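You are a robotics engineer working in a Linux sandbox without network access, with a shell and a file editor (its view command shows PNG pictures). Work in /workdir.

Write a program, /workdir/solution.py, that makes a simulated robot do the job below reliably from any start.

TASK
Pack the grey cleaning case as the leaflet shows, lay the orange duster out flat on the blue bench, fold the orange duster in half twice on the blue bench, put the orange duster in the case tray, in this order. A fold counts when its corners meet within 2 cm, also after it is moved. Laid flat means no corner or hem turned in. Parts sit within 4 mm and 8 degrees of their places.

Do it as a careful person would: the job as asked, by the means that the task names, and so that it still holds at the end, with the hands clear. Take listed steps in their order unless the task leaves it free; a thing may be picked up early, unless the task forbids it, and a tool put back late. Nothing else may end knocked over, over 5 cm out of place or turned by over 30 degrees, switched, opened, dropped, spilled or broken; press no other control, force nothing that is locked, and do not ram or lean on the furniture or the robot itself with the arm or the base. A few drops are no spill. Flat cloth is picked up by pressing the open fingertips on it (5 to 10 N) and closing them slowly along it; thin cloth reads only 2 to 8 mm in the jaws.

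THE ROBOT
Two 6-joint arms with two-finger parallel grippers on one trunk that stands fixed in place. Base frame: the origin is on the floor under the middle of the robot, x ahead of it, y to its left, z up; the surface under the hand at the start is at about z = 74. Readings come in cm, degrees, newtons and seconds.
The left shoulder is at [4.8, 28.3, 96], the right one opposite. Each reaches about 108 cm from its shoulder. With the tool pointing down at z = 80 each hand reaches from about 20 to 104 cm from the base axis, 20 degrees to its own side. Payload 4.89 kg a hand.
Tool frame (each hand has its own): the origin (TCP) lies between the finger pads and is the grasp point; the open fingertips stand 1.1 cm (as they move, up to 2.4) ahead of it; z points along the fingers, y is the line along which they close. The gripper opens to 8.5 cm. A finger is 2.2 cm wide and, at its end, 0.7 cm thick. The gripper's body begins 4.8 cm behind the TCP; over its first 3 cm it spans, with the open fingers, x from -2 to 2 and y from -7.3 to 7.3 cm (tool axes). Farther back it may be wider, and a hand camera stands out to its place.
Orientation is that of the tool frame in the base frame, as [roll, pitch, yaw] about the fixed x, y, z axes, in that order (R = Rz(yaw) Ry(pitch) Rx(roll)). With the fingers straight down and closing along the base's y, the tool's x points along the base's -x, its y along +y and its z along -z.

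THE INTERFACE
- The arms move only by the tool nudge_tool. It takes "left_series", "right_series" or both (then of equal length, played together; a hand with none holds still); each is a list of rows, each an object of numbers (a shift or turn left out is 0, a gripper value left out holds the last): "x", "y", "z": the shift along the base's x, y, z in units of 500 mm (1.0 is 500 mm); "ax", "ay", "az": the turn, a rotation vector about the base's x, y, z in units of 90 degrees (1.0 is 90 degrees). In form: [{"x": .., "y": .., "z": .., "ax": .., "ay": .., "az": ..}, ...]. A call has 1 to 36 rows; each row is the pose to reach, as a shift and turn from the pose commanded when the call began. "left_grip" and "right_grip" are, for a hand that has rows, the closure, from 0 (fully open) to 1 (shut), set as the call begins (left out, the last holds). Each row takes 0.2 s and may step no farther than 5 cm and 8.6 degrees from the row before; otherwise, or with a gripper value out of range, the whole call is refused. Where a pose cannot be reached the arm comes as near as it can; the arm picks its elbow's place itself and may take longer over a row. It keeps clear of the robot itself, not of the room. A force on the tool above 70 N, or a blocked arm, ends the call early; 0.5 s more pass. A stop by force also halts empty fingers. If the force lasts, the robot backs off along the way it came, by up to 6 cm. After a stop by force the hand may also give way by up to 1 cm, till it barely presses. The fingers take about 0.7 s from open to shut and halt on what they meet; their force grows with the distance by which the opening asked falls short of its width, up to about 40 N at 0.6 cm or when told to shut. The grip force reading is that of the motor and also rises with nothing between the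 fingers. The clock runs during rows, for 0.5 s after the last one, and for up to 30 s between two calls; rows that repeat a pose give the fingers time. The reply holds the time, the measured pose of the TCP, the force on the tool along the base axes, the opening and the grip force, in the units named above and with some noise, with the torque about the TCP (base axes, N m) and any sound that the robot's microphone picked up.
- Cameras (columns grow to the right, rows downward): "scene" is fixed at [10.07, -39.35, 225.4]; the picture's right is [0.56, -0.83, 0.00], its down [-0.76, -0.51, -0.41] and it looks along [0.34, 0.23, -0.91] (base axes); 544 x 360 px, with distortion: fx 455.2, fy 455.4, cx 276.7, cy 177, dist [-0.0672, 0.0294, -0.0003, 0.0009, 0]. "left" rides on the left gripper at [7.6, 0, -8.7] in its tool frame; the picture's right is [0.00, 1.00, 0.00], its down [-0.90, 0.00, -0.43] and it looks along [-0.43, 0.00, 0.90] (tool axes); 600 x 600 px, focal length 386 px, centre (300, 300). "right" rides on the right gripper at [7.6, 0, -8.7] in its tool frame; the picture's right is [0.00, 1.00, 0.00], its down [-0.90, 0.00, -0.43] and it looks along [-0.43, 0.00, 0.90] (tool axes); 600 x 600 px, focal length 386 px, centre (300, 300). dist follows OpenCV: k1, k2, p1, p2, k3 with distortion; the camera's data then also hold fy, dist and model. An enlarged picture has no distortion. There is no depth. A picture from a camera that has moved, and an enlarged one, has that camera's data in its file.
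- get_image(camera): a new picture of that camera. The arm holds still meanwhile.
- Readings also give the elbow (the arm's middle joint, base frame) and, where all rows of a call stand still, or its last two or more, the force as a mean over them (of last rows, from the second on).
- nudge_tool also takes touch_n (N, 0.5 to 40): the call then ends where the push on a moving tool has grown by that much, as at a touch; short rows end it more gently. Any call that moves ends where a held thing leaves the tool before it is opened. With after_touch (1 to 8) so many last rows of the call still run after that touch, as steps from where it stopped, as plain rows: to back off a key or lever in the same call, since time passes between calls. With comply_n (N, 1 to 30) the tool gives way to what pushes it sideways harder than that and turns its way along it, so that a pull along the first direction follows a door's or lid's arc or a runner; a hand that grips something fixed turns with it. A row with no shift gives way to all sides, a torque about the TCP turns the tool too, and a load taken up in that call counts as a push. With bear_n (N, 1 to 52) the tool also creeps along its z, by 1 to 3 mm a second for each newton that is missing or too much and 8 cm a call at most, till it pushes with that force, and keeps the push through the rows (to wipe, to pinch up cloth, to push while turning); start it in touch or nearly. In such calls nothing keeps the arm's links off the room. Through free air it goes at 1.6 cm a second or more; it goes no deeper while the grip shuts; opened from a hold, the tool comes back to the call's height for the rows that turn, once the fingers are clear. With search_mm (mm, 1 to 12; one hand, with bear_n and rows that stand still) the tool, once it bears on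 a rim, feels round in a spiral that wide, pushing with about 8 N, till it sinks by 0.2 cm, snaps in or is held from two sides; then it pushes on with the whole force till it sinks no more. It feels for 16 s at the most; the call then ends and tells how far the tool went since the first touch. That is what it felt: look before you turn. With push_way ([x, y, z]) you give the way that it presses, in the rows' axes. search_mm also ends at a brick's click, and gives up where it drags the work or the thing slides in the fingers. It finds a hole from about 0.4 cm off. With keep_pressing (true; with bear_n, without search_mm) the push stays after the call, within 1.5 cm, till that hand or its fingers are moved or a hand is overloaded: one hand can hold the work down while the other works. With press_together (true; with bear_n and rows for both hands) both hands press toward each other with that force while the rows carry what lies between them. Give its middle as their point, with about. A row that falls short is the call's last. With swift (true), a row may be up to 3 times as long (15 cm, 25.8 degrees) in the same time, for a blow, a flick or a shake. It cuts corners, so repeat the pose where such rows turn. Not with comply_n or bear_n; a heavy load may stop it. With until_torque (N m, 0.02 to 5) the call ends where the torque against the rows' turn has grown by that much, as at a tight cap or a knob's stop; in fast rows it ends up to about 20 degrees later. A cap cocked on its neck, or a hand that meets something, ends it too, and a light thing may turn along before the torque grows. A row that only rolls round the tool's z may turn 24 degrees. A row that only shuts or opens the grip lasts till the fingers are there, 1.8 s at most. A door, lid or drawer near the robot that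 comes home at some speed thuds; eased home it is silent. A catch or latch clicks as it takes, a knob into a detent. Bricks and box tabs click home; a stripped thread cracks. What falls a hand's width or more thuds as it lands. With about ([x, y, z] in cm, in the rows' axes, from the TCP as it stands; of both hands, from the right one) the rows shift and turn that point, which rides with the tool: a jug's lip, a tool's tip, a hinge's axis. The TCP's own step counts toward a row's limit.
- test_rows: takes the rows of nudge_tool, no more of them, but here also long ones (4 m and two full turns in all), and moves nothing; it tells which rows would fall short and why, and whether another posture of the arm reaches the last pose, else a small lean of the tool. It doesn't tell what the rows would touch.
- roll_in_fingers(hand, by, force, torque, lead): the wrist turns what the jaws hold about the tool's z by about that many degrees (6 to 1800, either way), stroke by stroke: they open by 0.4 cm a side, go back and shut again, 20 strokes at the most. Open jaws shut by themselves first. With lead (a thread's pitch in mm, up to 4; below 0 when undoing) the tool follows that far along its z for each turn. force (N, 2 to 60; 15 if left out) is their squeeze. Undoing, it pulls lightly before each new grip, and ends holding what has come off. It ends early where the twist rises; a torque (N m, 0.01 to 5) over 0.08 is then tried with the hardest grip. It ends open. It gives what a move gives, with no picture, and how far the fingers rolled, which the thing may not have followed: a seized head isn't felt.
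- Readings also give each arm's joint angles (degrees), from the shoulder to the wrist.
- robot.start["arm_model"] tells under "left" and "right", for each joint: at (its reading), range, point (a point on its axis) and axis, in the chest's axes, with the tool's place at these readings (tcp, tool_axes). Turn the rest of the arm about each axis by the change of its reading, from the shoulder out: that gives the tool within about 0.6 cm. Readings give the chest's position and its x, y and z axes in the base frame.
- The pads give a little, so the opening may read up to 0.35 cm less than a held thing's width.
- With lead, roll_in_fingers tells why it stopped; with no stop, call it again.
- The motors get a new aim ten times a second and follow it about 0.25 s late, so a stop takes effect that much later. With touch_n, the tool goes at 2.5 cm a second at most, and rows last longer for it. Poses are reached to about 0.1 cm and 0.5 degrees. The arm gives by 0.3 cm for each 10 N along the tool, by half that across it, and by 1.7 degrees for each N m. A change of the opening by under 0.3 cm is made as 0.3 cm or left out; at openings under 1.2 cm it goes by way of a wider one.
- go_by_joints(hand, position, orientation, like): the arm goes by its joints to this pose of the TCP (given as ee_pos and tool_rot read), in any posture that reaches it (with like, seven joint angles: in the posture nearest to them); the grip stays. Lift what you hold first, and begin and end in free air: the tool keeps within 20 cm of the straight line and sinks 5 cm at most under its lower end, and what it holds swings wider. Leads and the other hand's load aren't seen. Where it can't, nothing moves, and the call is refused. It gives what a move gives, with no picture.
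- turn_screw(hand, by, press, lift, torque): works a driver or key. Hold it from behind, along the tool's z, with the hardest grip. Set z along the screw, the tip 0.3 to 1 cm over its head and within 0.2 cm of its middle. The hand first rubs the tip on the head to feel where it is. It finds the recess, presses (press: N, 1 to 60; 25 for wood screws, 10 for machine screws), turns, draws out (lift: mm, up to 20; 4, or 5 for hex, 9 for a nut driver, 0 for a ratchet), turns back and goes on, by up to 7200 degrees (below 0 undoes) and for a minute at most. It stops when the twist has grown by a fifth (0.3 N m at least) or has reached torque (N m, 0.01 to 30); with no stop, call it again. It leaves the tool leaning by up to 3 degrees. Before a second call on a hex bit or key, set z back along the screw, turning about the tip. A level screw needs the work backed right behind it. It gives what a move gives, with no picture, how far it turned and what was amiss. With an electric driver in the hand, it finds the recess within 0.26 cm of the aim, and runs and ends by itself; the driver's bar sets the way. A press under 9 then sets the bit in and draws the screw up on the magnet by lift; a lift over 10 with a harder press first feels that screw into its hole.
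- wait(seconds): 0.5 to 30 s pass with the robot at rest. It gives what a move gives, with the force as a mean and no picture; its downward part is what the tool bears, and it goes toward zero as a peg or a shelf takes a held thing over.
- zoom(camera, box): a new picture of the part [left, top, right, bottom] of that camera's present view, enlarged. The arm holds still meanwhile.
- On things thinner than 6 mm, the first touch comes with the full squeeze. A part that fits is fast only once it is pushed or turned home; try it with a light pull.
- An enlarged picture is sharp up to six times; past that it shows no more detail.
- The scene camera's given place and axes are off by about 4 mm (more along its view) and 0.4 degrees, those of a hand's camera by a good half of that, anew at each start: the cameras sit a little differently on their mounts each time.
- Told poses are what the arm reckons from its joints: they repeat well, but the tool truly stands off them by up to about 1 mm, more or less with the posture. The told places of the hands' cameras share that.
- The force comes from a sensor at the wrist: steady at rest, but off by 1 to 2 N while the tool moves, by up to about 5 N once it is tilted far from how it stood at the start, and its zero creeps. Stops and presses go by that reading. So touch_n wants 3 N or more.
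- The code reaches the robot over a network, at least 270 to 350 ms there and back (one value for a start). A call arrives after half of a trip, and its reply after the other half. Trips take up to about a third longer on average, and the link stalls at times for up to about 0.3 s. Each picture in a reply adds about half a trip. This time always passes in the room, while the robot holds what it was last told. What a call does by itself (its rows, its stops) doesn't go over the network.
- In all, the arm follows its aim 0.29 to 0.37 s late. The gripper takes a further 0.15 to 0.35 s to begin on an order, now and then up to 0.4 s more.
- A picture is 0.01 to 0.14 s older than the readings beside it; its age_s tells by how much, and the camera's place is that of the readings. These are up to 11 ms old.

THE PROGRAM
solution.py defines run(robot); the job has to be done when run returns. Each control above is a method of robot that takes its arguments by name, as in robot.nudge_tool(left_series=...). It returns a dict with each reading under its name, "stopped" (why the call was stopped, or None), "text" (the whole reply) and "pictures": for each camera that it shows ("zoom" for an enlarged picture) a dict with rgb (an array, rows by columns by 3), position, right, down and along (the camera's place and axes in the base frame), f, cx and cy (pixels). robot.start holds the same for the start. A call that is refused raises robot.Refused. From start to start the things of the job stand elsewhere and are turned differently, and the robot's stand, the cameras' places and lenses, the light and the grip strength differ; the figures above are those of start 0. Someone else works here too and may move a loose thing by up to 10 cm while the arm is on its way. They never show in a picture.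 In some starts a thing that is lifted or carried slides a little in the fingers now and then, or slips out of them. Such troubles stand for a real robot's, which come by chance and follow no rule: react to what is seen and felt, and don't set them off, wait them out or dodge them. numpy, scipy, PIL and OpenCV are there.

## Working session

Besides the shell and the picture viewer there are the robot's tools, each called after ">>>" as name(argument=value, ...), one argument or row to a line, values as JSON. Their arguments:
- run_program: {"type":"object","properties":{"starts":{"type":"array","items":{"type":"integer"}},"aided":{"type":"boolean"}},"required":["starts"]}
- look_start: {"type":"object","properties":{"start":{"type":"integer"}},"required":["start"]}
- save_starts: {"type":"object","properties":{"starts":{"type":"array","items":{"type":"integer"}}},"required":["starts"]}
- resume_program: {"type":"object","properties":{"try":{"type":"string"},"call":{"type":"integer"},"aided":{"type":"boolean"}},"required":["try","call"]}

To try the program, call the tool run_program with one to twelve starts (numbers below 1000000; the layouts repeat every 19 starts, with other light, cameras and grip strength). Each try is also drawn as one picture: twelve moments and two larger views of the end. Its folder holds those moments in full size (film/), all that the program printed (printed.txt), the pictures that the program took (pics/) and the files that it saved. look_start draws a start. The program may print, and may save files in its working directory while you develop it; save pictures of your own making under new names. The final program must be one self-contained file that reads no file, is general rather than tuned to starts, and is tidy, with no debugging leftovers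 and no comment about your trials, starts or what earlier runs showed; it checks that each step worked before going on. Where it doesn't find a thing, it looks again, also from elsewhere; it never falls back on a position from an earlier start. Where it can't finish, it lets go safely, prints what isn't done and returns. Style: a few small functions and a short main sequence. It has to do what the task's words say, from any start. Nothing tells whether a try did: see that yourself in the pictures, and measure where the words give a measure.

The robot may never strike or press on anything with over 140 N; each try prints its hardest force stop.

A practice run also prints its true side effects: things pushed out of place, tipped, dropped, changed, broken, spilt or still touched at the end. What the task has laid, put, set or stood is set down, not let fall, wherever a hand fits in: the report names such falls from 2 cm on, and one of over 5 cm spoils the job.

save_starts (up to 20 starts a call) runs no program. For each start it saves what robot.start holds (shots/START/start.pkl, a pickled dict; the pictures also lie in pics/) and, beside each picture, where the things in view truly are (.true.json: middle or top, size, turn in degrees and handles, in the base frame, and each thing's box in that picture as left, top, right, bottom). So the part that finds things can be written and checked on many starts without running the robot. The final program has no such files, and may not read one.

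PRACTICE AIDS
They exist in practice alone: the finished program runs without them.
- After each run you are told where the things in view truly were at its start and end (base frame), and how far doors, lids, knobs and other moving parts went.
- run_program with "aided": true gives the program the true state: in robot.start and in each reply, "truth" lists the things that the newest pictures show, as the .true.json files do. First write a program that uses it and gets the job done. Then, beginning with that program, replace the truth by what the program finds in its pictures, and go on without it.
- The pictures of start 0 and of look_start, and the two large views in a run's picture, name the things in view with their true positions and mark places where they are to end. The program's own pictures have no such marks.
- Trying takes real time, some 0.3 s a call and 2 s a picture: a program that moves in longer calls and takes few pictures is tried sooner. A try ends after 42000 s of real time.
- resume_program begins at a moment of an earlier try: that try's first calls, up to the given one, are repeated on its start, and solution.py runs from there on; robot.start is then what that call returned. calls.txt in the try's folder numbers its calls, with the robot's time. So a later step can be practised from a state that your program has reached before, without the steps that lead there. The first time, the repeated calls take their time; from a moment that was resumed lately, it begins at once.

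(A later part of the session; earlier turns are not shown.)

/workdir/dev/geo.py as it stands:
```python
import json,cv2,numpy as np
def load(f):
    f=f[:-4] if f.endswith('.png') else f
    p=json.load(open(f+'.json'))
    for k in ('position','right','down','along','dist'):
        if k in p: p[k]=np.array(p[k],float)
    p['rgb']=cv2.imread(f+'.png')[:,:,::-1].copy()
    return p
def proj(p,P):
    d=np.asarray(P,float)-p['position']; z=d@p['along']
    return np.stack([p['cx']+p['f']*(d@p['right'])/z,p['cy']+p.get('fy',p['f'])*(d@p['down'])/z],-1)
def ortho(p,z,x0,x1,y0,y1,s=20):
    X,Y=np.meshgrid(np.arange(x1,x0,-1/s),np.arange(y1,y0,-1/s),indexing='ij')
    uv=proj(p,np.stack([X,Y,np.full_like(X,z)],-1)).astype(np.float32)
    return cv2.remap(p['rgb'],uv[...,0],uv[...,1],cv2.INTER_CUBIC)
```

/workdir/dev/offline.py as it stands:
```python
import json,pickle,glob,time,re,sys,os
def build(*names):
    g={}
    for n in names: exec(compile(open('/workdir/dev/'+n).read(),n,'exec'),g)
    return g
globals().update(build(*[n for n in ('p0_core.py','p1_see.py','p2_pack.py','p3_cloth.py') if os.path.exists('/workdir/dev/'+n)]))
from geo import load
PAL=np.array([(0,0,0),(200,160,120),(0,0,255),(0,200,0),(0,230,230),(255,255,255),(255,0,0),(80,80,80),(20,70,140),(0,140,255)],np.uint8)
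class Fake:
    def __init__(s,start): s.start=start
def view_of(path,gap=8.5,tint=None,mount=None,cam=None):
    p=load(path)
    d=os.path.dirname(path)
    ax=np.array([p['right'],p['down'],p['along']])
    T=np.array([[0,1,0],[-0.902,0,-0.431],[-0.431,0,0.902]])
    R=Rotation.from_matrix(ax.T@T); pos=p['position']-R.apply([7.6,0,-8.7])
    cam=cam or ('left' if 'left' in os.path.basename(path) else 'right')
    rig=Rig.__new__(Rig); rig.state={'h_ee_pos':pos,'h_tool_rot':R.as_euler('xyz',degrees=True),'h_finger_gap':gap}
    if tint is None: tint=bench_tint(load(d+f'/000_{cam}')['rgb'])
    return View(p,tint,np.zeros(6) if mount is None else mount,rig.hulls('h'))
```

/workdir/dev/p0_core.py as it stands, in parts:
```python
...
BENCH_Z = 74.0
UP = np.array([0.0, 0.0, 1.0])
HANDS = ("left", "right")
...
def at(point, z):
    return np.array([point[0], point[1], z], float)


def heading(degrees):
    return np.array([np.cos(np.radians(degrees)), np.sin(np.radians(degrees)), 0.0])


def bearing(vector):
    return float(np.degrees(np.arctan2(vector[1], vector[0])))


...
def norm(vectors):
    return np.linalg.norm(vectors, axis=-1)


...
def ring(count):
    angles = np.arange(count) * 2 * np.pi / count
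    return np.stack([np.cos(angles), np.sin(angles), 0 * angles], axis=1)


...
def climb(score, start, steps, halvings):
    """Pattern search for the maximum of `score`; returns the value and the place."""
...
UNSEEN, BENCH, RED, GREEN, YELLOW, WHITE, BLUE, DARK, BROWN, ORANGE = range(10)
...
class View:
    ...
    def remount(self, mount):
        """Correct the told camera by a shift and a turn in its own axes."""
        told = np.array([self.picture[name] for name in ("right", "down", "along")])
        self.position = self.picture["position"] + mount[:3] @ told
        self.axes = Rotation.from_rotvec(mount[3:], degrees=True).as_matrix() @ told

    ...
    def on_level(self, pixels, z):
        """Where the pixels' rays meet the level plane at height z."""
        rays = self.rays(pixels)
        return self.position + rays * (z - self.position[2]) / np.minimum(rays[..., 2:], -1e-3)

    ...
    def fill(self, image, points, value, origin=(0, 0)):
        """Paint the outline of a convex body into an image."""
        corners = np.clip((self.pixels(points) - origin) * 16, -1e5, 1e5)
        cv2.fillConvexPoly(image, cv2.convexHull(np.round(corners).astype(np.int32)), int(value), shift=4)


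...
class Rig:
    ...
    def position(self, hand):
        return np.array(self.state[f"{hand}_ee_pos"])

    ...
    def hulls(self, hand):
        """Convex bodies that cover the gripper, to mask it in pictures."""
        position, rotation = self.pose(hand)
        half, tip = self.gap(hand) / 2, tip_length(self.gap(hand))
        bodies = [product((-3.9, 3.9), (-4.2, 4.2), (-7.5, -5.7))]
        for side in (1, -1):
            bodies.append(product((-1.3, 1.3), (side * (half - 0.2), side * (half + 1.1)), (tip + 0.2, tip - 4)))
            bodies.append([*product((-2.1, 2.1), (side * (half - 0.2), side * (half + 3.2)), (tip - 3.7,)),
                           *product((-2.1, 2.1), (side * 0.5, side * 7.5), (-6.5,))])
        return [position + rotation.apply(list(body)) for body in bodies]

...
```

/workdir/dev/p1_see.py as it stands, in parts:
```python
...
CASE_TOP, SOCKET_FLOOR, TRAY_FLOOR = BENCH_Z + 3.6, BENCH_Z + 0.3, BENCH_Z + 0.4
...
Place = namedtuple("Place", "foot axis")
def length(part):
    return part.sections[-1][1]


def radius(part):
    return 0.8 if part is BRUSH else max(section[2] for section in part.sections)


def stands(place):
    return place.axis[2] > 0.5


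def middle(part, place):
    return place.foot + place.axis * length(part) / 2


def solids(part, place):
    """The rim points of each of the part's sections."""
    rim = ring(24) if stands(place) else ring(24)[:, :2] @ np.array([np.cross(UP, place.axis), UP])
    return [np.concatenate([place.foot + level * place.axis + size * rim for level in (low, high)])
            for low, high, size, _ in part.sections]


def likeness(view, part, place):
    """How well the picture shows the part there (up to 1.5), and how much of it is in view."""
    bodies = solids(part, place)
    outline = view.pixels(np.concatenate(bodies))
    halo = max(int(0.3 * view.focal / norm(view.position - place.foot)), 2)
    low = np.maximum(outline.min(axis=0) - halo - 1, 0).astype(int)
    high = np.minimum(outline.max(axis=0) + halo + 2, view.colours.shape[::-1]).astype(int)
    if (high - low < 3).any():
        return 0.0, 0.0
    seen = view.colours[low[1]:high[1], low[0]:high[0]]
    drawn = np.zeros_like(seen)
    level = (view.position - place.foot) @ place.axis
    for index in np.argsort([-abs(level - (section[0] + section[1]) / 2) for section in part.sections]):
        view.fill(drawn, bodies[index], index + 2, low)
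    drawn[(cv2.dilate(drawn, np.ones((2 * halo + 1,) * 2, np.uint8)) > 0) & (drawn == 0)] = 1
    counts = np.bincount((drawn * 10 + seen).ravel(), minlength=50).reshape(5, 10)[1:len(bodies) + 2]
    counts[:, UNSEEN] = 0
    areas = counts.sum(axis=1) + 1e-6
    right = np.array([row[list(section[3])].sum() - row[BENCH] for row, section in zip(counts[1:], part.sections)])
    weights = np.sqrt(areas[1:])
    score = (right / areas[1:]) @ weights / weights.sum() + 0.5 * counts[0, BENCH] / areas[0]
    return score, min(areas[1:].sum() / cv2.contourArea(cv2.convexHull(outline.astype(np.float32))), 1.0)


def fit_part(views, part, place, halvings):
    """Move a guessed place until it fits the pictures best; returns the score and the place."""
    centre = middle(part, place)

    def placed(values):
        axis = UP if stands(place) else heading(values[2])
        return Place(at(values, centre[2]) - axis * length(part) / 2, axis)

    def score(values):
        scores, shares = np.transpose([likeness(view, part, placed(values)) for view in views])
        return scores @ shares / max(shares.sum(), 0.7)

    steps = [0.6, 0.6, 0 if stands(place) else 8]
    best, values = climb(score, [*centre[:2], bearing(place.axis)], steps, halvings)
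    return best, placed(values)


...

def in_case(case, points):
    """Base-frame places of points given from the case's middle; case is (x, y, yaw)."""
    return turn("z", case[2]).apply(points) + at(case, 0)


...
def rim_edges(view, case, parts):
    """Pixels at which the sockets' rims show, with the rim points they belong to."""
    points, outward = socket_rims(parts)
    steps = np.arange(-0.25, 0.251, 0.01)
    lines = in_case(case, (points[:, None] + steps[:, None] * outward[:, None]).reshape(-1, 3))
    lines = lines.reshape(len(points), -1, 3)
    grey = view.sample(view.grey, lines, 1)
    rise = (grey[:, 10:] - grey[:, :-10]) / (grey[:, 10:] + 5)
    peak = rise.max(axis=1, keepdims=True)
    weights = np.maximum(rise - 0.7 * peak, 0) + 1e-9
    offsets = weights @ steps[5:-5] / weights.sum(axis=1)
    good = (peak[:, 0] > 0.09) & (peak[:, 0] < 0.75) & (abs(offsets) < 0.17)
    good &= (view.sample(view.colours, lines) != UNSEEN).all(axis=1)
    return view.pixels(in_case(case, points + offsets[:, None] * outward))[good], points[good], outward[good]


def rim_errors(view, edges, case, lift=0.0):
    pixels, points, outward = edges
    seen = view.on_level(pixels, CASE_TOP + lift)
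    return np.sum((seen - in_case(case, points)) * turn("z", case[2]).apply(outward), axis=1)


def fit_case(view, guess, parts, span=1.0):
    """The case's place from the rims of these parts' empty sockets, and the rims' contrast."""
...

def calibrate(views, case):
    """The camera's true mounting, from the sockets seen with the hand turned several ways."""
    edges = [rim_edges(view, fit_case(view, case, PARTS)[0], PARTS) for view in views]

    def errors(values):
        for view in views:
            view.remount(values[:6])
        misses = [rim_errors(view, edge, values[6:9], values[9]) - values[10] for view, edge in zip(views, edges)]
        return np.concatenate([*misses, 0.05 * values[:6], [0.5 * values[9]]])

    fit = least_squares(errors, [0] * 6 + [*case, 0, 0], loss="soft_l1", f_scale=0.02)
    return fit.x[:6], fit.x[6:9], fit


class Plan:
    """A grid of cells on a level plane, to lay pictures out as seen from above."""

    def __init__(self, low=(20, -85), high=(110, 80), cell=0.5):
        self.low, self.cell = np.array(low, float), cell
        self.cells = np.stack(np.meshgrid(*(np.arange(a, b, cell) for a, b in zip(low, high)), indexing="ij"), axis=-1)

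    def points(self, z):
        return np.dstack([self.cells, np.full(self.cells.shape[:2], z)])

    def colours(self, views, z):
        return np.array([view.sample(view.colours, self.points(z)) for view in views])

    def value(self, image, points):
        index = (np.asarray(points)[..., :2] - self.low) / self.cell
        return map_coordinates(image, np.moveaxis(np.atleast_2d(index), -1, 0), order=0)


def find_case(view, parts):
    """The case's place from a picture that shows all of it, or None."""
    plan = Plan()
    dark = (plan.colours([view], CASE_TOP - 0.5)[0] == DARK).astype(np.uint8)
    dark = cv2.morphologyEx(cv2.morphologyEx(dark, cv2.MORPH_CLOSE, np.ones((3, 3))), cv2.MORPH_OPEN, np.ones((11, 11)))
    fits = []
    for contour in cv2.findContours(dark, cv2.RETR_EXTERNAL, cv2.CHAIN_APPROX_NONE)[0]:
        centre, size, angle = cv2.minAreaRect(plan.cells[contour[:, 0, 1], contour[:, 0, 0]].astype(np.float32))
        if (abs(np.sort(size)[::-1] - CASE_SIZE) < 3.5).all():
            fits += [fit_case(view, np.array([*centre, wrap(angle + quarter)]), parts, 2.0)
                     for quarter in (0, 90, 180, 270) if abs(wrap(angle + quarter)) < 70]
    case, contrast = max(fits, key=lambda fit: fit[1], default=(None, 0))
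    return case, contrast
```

View /workdir/view/a.png

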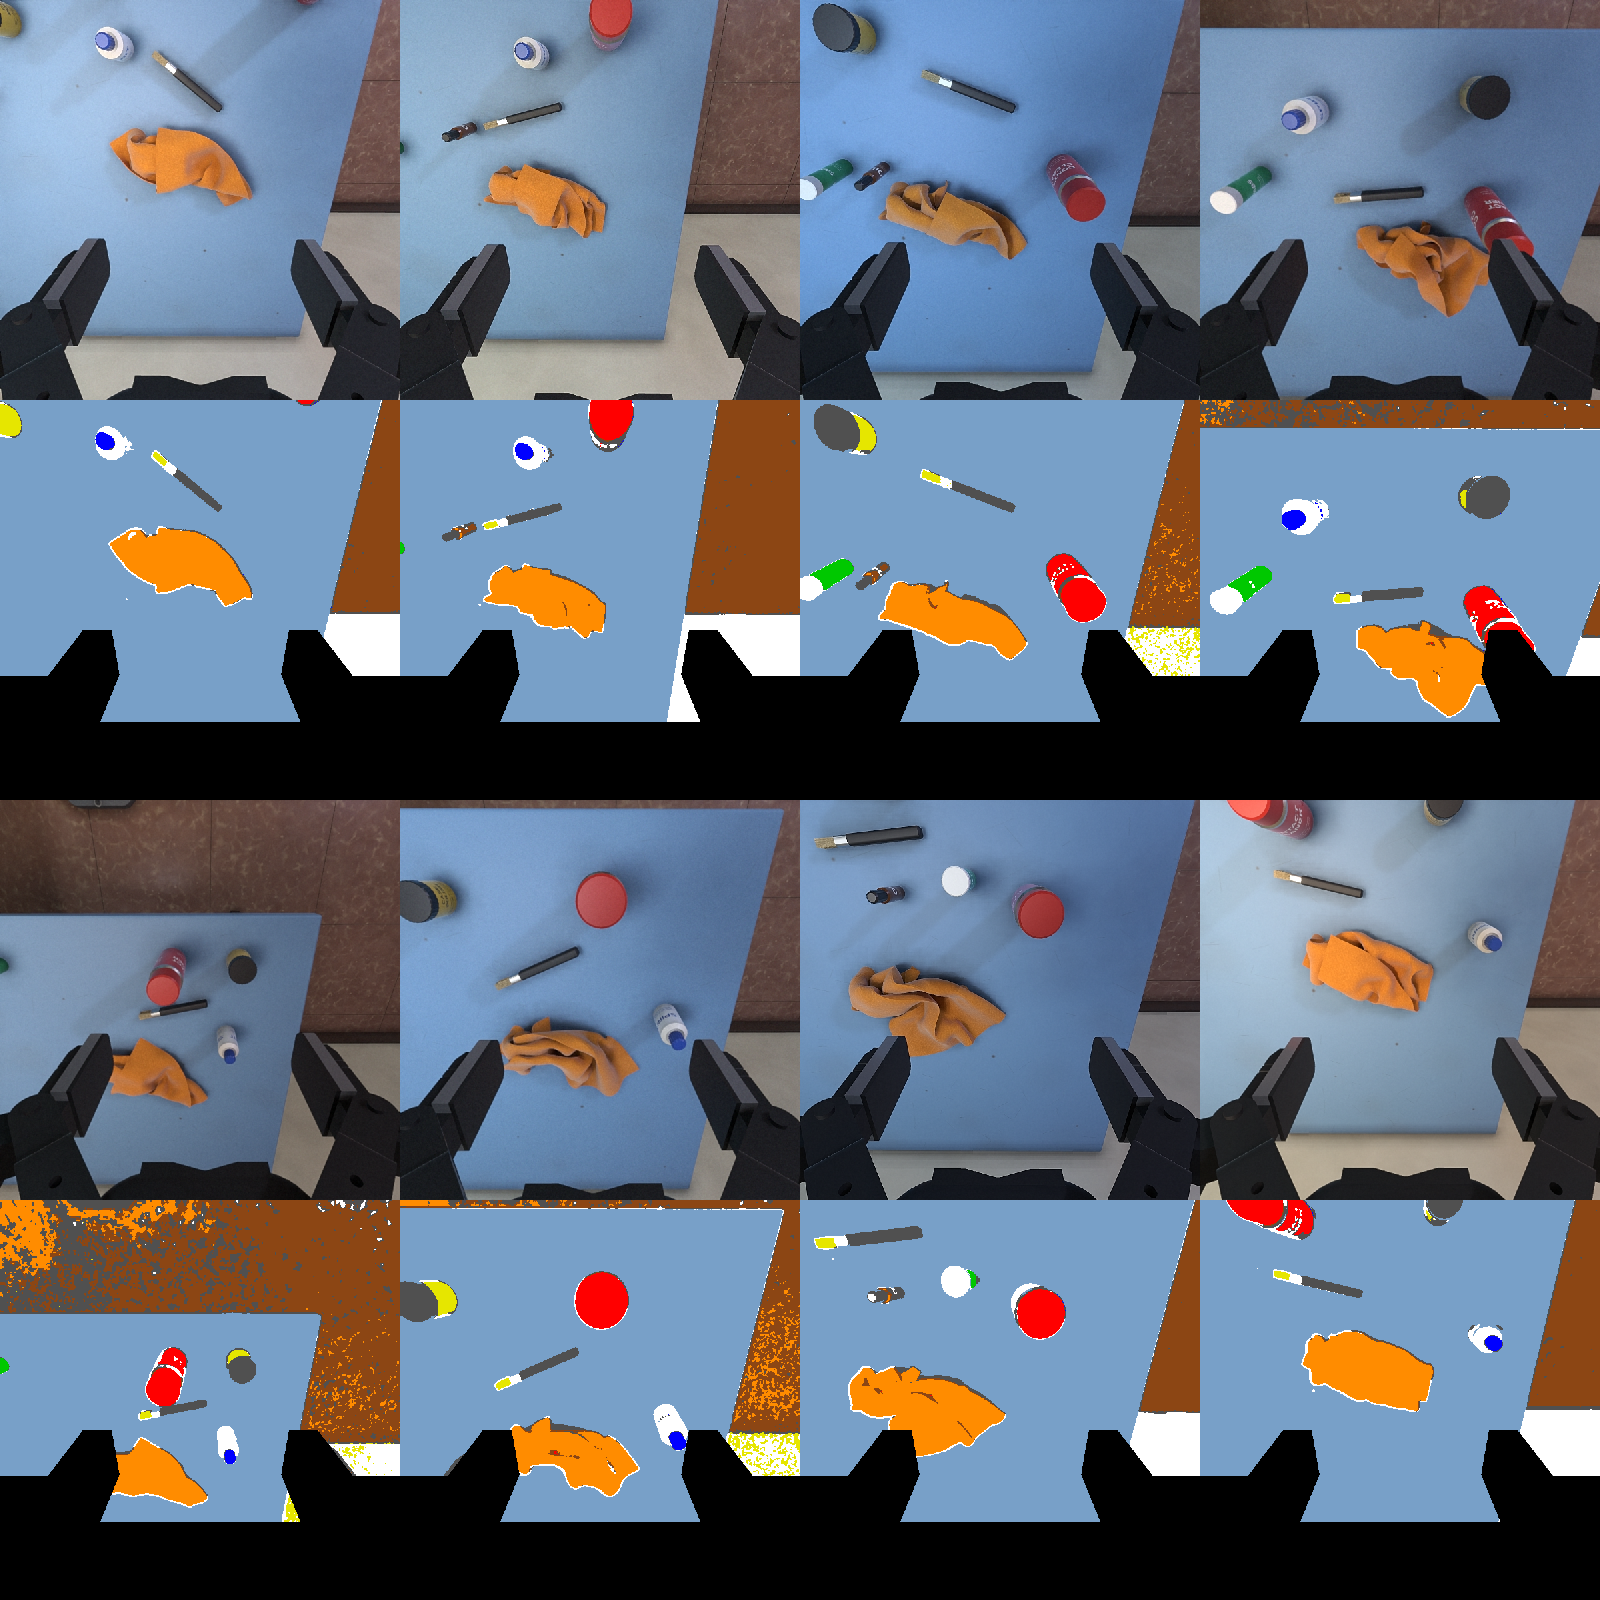

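```bash
cd /workdir/dev && python3 - <<'EOF'
import re
s=open('p0_core.py').read()
s=s.replace("bodies = [product((-3.9, 3.9), (-4.2, 4.2), (-7.5, -5.7))]","bodies = [product((-2.5, 2.5), (-4.2, 4.2), (-7.8, -4.6))]")
open('p0_core.py','w').write(s)
s=open('p1_see.py').read()
s=s.replace('''    right = np.array([row[list(section[3])].sum() - row[BENCH] for row, section in zip(counts[1:], part.sections)])
    weights = np.sqrt(areas[1:])
    score = (right / areas[1:]) @ weights / weights.sum() + 0.5 * counts[0, BENCH] / areas[0]
    return score,''','''    right = np.array([row[list(section[3])].sum() - row[BENCH] for row, section in zip(counts[1:], part.sections)])
    weights = areas[1:] ** 0.4
    score = (right / areas[1:]) @ weights / weights.sum() * (0.4 + 0.6 * counts[0, BENCH] / areas[0])
    return score,''').replace("(up to 1.5)","(up to 1)")
a=s.index('def fit_part('); b=s.index('def in_case(')
s=s[:a]+'''def joint_likeness(views, part, place):
    scores, shares = np.transpose([likeness(view, part, place) for view in views])
    return scores @ shares / max(shares.sum(), 0.7)


def fit_part(views, part, place, halvings):
    """Move a guessed place until it fits the pictures best; returns the score and the place."""
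    centre = middle(part, place)

    def placed(values):
        axis = UP if stands(place) else heading(values[2])
        return Place(at(values, centre[2]) - axis * length(part) / 2, axis)

    best, values = climb(lambda trial: joint_likeness(views, part, placed(trial)),
                         [*centre[:2], bearing(place.axis)], [0.6, 0.6, 0 if stands(place) else 6], halvings)
    return best, placed(values)


def guesses(view, part, ground):
    """Standing and lying places for the part, from patches of its colours."""
    for low, high, size, colours in part.sections:
        blur = 0.6 * size * view.focal / (view.position[2] - BENCH_Z)
        patch = cv2.GaussianBlur(np.isin(view.colours, colours).astype(np.float32), (0, 0), blur)
        peaks = (patch > 0.35) & (patch == maximum_filter(patch, int(5 * blur)))
        for pixel in cv2.connectedComponentsWithStats(peaks.astype(np.uint8))[3][1:]:
            floor = ground(view.on_level(pixel, BENCH_Z + radius(part)), colours)
            if floor is None:
                continue
            for level in ((low + high) / 2, high):
                yield Place(at(view.on_level(pixel, floor + level), floor), UP)
            for axis in ring(24):
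                yield Place(view.on_level(pixel, floor + radius(part)) - axis * (low + high) / 2, axis)


def find_part(views, part, ground):
    """The part's place in these pictures, or None; `ground` tells the height it may rest at."""
    ranked = sorted((place for view in views for place in guesses(view, part, ground)),
                    key=lambda place: -joint_likeness(views, part, place))
    tried = [place for place in ranked if stands(place)][:4] + [place for place in ranked if not stands(place)][:4]
    fits = [fit_part(views, part, place, 3) for place in tried]
    score, place = max(fits, key=lambda fit: fit[0] + 0.05 * stands(fit[1]), default=(0, None))
    log(f"find {part.name} {score:.2f} {place}")
    return place if score > 0.4 else None


def blank_out(views, part, place):
    """Hide a known part, so that it is not taken for another."""
    wider = part._replace(sections=[(low - 0.3, high + 0.3, size + 0.3, 0) for low, high, size, _ in part.sections])
    for view, body in product(views, solids(wider, place)):
        view.fill(view.colours, body, UNSEEN)


'''+s[b:]
s=s.replace('''    rise = (grey[:, 10:] - grey[:, :-10]) / (grey[:, 10:] + 5)
    peak = rise.max(axis=1, keepdims=True)
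''','''    rise = (grey[:, 10:] - grey[:, :-10]) / (grey[:, -8:].mean(axis=1, keepdims=True) + 5)
    peak = rise.max(axis=1, keepdims=True)
''')
a=s.index('def calibrate('); b=s.index('class Plan')
s=s[:a]+'''def calibrate(views, case):
    """The camera's true mounting and the case's place, from the sockets seen from several poses."""
    edges = [rim_edges(view, fit_case(view, case, PARTS)[0], PARTS) for view in views]

    def errors(values):
        for view in views:
            view.remount(values[:6])
        misses = np.concatenate([rim_errors(view, edge, values[6:]) for view, edge in zip(views, edges)])
        return np.append(0.05 * np.arctan(misses / 0.05), 0.25 * values[:6])

    fit = least_squares(errors, [0] * 6 + [*case])
    log("calibration", np.round(fit.x, 3), np.std(fit.fun), np.mean(fit.fun), len(fit.fun))
    return fit.x[:6], fit.x[6:]


'''+s[b:]
s=s.replace('''def rim_errors(view, edges, case, lift=0.0):
    pixels, points, outward = edges
    seen = view.on_level(pixels, CASE_TOP + lift)''','''def rim_errors(view, edges, case):
    pixels, points, outward = edges
    seen = view.on_level(pixels, CASE_TOP)''')
s=s.replace('''    return case, contrast
''','''    log("find case", case, contrast)
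    return case if contrast > 0.12 else None
''')
open('p1_see.py','w').write(s)
s=open('offline.py').read()
s=s.replace("    g={}\n","    g={'log':lambda *a:print(*a) if os.environ.get('V') else None}\n")
open('offline.py','w').write(s)
EOF
cat > /tmp/t1.py <<'EOF'
import sys; sys.path.insert(0,'/workdir/dev')
from offline import *
for i in range(19):
    vs=[view_of(f'/workdir/shots/{i}/pics/000_{c}') for c in HANDS]
    T={}
    for f in glob.glob(f'/workdir/shots/{i}/pics/*.true.json'):
        for t in json.load(open(f))['things']: T[t['name']]=t
    b=T['blue bench']['top']
    ground=lambda p,c: 74.0 if b[0]-35<p[0]<b[0]+20 and b[1]-15<p[1]<b[1]+62 and not (p[0]>b[0]-4 and p[1]<b[1]+3) else None
    out=[];t0=time.time()
    for part in PARTS:
        tr=Place(at(T[part.name]['centre'],74),UP)
        vis=max(likeness(v,part,tr)[1] for v in vs)
        pl=find_part(vs,part,ground)
        out.append(f"{part.name.split()[-1]} v{vis:.1f} "+(f"s{joint_likeness(vs,part,pl):.2f} e{norm((middle(part,pl)-T[part.name]['centre'])[:2]):.1f}{'' if stands(pl) else 'L'}" if pl else '-'))
        if pl: blank_out(vs,part,pl)
    print(i,' | '.join(out),round(time.time()-t0,1))
os.environ['V']='1'
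for run,true in (('004_start11',(63.3,-44)),('004_start3',(58.3,-34))):
    fs=sorted(glob.glob(f'/workdir/runs/{run}/pics/*right.png'))[1:7]
    vs=[view_of(f) for f in fs]
    case=find_case(vs[0],PARTS)
    m,case=calibrate(vs[1:],case)
    for v in vs[1:]: print('  ',fit_case(v,case,PARTS), fit_case(v,case,PARTS[5:]))
EOF
python3 /tmp/t1.py
```

```text
0 can v0.0 - | tube v0.0 - | jar v0.3 - | brush v1.0 s0.68 e0.1L | bottle v1.0 s0.55 e0.2 | vial v1.0 s0.44 e59.0L 1.0
1 can v0.2 - | tube v0.5 s0.56 e0.6 | jar v0.1 - | brush v1.0 s0.75 e0.5L | bottle v0.7 s0.49 e0.6 | vial v0.0 - 0.9
2 can v0.0 - | tube v1.0 s0.94 e0.0 | jar v0.9 s0.82 e0.4 | brush v0.3 s0.80 e0.6L | bottle v1.0 s0.78 e0.2 | vial v0.0 - 0.7
3 can v0.2 - | tube v0.0 - | jar v0.3 - | brush v1.0 s0.71 e0.4L | bottle v0.7 s0.73 e0.2 | vial v0.4 s0.41 e0.2 1.2
4 can v0.9 s0.48 e0.3 | tube v1.0 s0.86 e0.2 | jar v1.0 s0.64 e0.1 | brush v1.0 s0.70 e0.1L | bottle v1.0 s0.69 e0.2 | vial v1.0 s0.57 e0.2 0.9
5 can v1.0 s0.70 e0.1 | tube v1.0 s0.90 e0.2 | jar v1.0 s0.78 e0.1 | brush v1.0 s0.67 e0.2L | bottle v1.0 - | vial v1.0 s0.53 e0.3 1.0
6 can v0.6 s0.48 e1.4 | tube v1.0 s0.77 e0.3 | jar v1.0 s0.68 e0.3 | brush v1.0 s0.72 e0.2L | bottle v1.0 s0.66 e0.3 | vial v1.0 s0.52 e0.3 1.0
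7 can v0.0 - | tube v0.8 s0.79 e0.3 | jar v1.0 s0.66 e0.4 | brush v1.0 s0.71 e0.4L | bottle v0.8 - | vial v0.0 s0.44 e51.2L 0.8
8 can v1.0 s0.66 e0.5 | tube v1.0 s0.79 e0.1 | jar v1.0 s0.70 e0.5 | brush v1.0 s0.68 e0.4L | bottle v1.0 s0.72 e0.4 | vial v1.0 - 0.9
9 can v0.7 s0.68 e0.4 | tube v1.0 s0.88 e0.2 | jar v1.0 - | brush v1.0 s0.66 e0.1L | bottle v1.0 s0.46 e0.1 | vial v0.0 s0.58 e58.7L 1.1
10 can v1.0 s0.64 e0.2 | tube v1.0 s0.86 e0.4 | jar v1.0 s0.65 e0.5 | brush v1.0 s0.54 e0.2L | bottle v0.5 s0.52 e0.0 | vial v1.0 s0.48 e0.5 1.1
11 can v1.0 s0.74 e0.2 | tube v1.0 s0.84 e0.4 | jar v1.0 s0.81 e0.5 | brush v1.0 s0.71 e0.2L | bottle v1.0 s0.79 e0.1 | vial v1.0 s0.58 e0.5 0.9
12 can v1.0 s0.50 e0.2 | tube v1.0 s0.81 e0.3 | jar v1.0 s0.55 e0.2 | brush v1.0 s0.69 e0.2L | bottle v1.0 s0.74 e0.2 | vial v0.9 s0.44 e0.2 1.1
13 can v1.0 s0.56 e0.4 | tube v1.0 s0.81 e0.4 | jar v0.0 - | brush v1.0 s0.60 e0.4L | bottle v1.0 - | vial v1.0 s0.43 e0.4 1.1
14 can v1.0 s0.76 e0.1 | tube v1.0 s0.88 e0.3 | jar v1.0 s0.66 e0.1 | brush v0.7 s0.65 e0.2L | bottle v1.0 s0.77 e0.1 | vial v1.0 - 1.1
15 can v1.0 s0.69 e0.1 | tube v1.0 s0.72 e0.7 | jar v1.0 s0.66 e0.2 | brush v1.0 s0.72 e0.5L | bottle v1.0 s0.75 e0.2 | vial v1.0 s0.63 e0.6 0.9
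16 can v0.2 - | tube v0.1 - | jar v1.0 s0.53 e0.2 | brush v0.0 - | bottle v1.0 s0.50 e0.2 | vial v0.3 - 0.9
17 can v1.0 s0.67 e0.1 | tube v0.2 - | jar v0.0 - | brush v0.8 s0.75 e0.1L | bottle v0.3 - | vial v0.2 s0.44 e50.4L 0.8
18 can v0.6 s0.50 e0.3 | tube v1.0 s0.84 e0.4 | jar v0.5 - | brush v1.0 s0.62 e0.3L | bottle v1.0 s0.63 e0.3 | vial v0.0 s0.62 e28.2 1.0
find case [ 63.66133494 -44.1842118   -0.42729606] 0.28266409039497375
calibration [ 5.6000e-02 -7.0000e-02 -3.7000e-02 -2.0500e-01 -5.1000e-02 -1.8000e-02
  6.3375e+01 -4.4012e+01 -4.5300e-01] 0.017886724703549423 -0.01816346429271064 1066
   (array([ 63.378299  , -44.01141548,  -0.43309633]), 0.29228320717811584) (array([ 63.38213664, -44.04991383,  -0.45283968]), 0.30000001192092896)
   (array([ 63.37293164, -44.01560752,  -0.4654703 ]), 0.28543657064437866) (array([ 63.36893616, -44.0677651 ,  -0.45271178]), 0.30000001192092896)
   (array([ 63.38082459, -44.00405904,  -0.46427353]), 0.29308992624282837) (array([ 63.37806174, -44.0745445 ,  -0.45287673]), 0.30000001192092896)
   (array([ 63.36602635, -44.01513622,  -0.45576139]), 0.2985285520553589) (array([ 63.36721288, -44.07660863,  -0.45290992]), 0.30000001192092896)
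   (array([ 63.3767354 , -44.01883221,  -0.45216372]), 0.2998422682285309) (array([ 63.3769356 , -44.09929912,  -0.45291881]), 0.30000001192092896)
find case [ 58.2399754  -34.19738833  -0.11407633] 0.27413350343704224
calibration [-9.2000e-02  9.0000e-03 -1.6200e-01  2.0000e-01 -1.8700e-01 -7.5000e-02
  5.8346e+01 -3.4081e+01 -1.7300e-01] 0.02175917408710928 -0.020760204089005835 1062
   (array([ 58.37534177, -34.0744488 ,  -0.1847547 ]), 0.2894349992275238) (array([ 58.37520649, -34.12722527,  -0.17335122]), 0.30000001192092896)
   (array([ 58.35322704, -34.10826143,  -0.22006613]), 0.28136277198791504) (array([ 58.34223625, -34.15765142,  -0.17339076]), 0.30000001192092896)
   (array([ 58.3426622 , -34.06780231,  -0.22475107]), 0.2904336452484131) (array([ 58.33304511, -34.13134675,  -0.17330897]), 0.30000001192092896)
   (array([ 58.34223244, -34.07074949,  -0.17075275]), 0.2975609302520752) (array([ 58.34367601, -34.13373818,  -0.17331347]), 0.30000001192092896)
   (array([ 58.3281664 , -34.0863183 ,  -0.18787025]), 0.2962771952152252) (array([ 58.32228818, -34.21371271,  -0.1732084 ]), 0.30000001192092896)
```

```bash
cd /workdir/dev; cat > /tmp/wall.py <<'EOF'
import sys; sys.path.insert(0,'/workdir/dev')
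from geo import *
ims=[]
for i,(bx,by) in {17:(69.8,-3.5),13:(74.8,-8.5),15:(84.8,-8.5),4:(69.8,1.5)}.items():
    p=load(f'../shots/{i}/pics/000_scene'); im=cv2.resize(np.clip(p['rgb']*1.3,0,255).astype(np.uint8)[:,:,::-1],None,fx=1.7,fy=1.7,interpolation=cv2.INTER_CUBIC)
    K=np.array([[p['f'],0,p['cx']],[0,p['fy'],p['cy']],[0,0,1]]); R=np.array([p['right'],p['down'],p['along']])
    def pr(P): return (cv2.projectPoints((np.array(P,float)-p['position'])@R.T,np.zeros(3),np.zeros(3),K,p['dist'])[0][:,0]*1.7).astype(np.int32)
    for d,c in ((0,(0,0,255)),(10,(0,255,0)),(20,(255,0,0))):
        for q in pr([[bx+34+d/2,y,0] for y in range(0,120,10)]+[[x,by-61-d,0] for x in range(20,100,10)]+[[bx+36,by-61-d,z] for z in range(74,130,6)]): cv2.circle(im,tuple(map(int,q)),2,c,-1)
    ims.append(im)
cv2.imwrite('../view/a.png',np.vstack([np.hstack(ims[:2]),np.hstack(ims[2:])]))
EOF
python3 /tmp/wall.py
```

```text
(no output)
```

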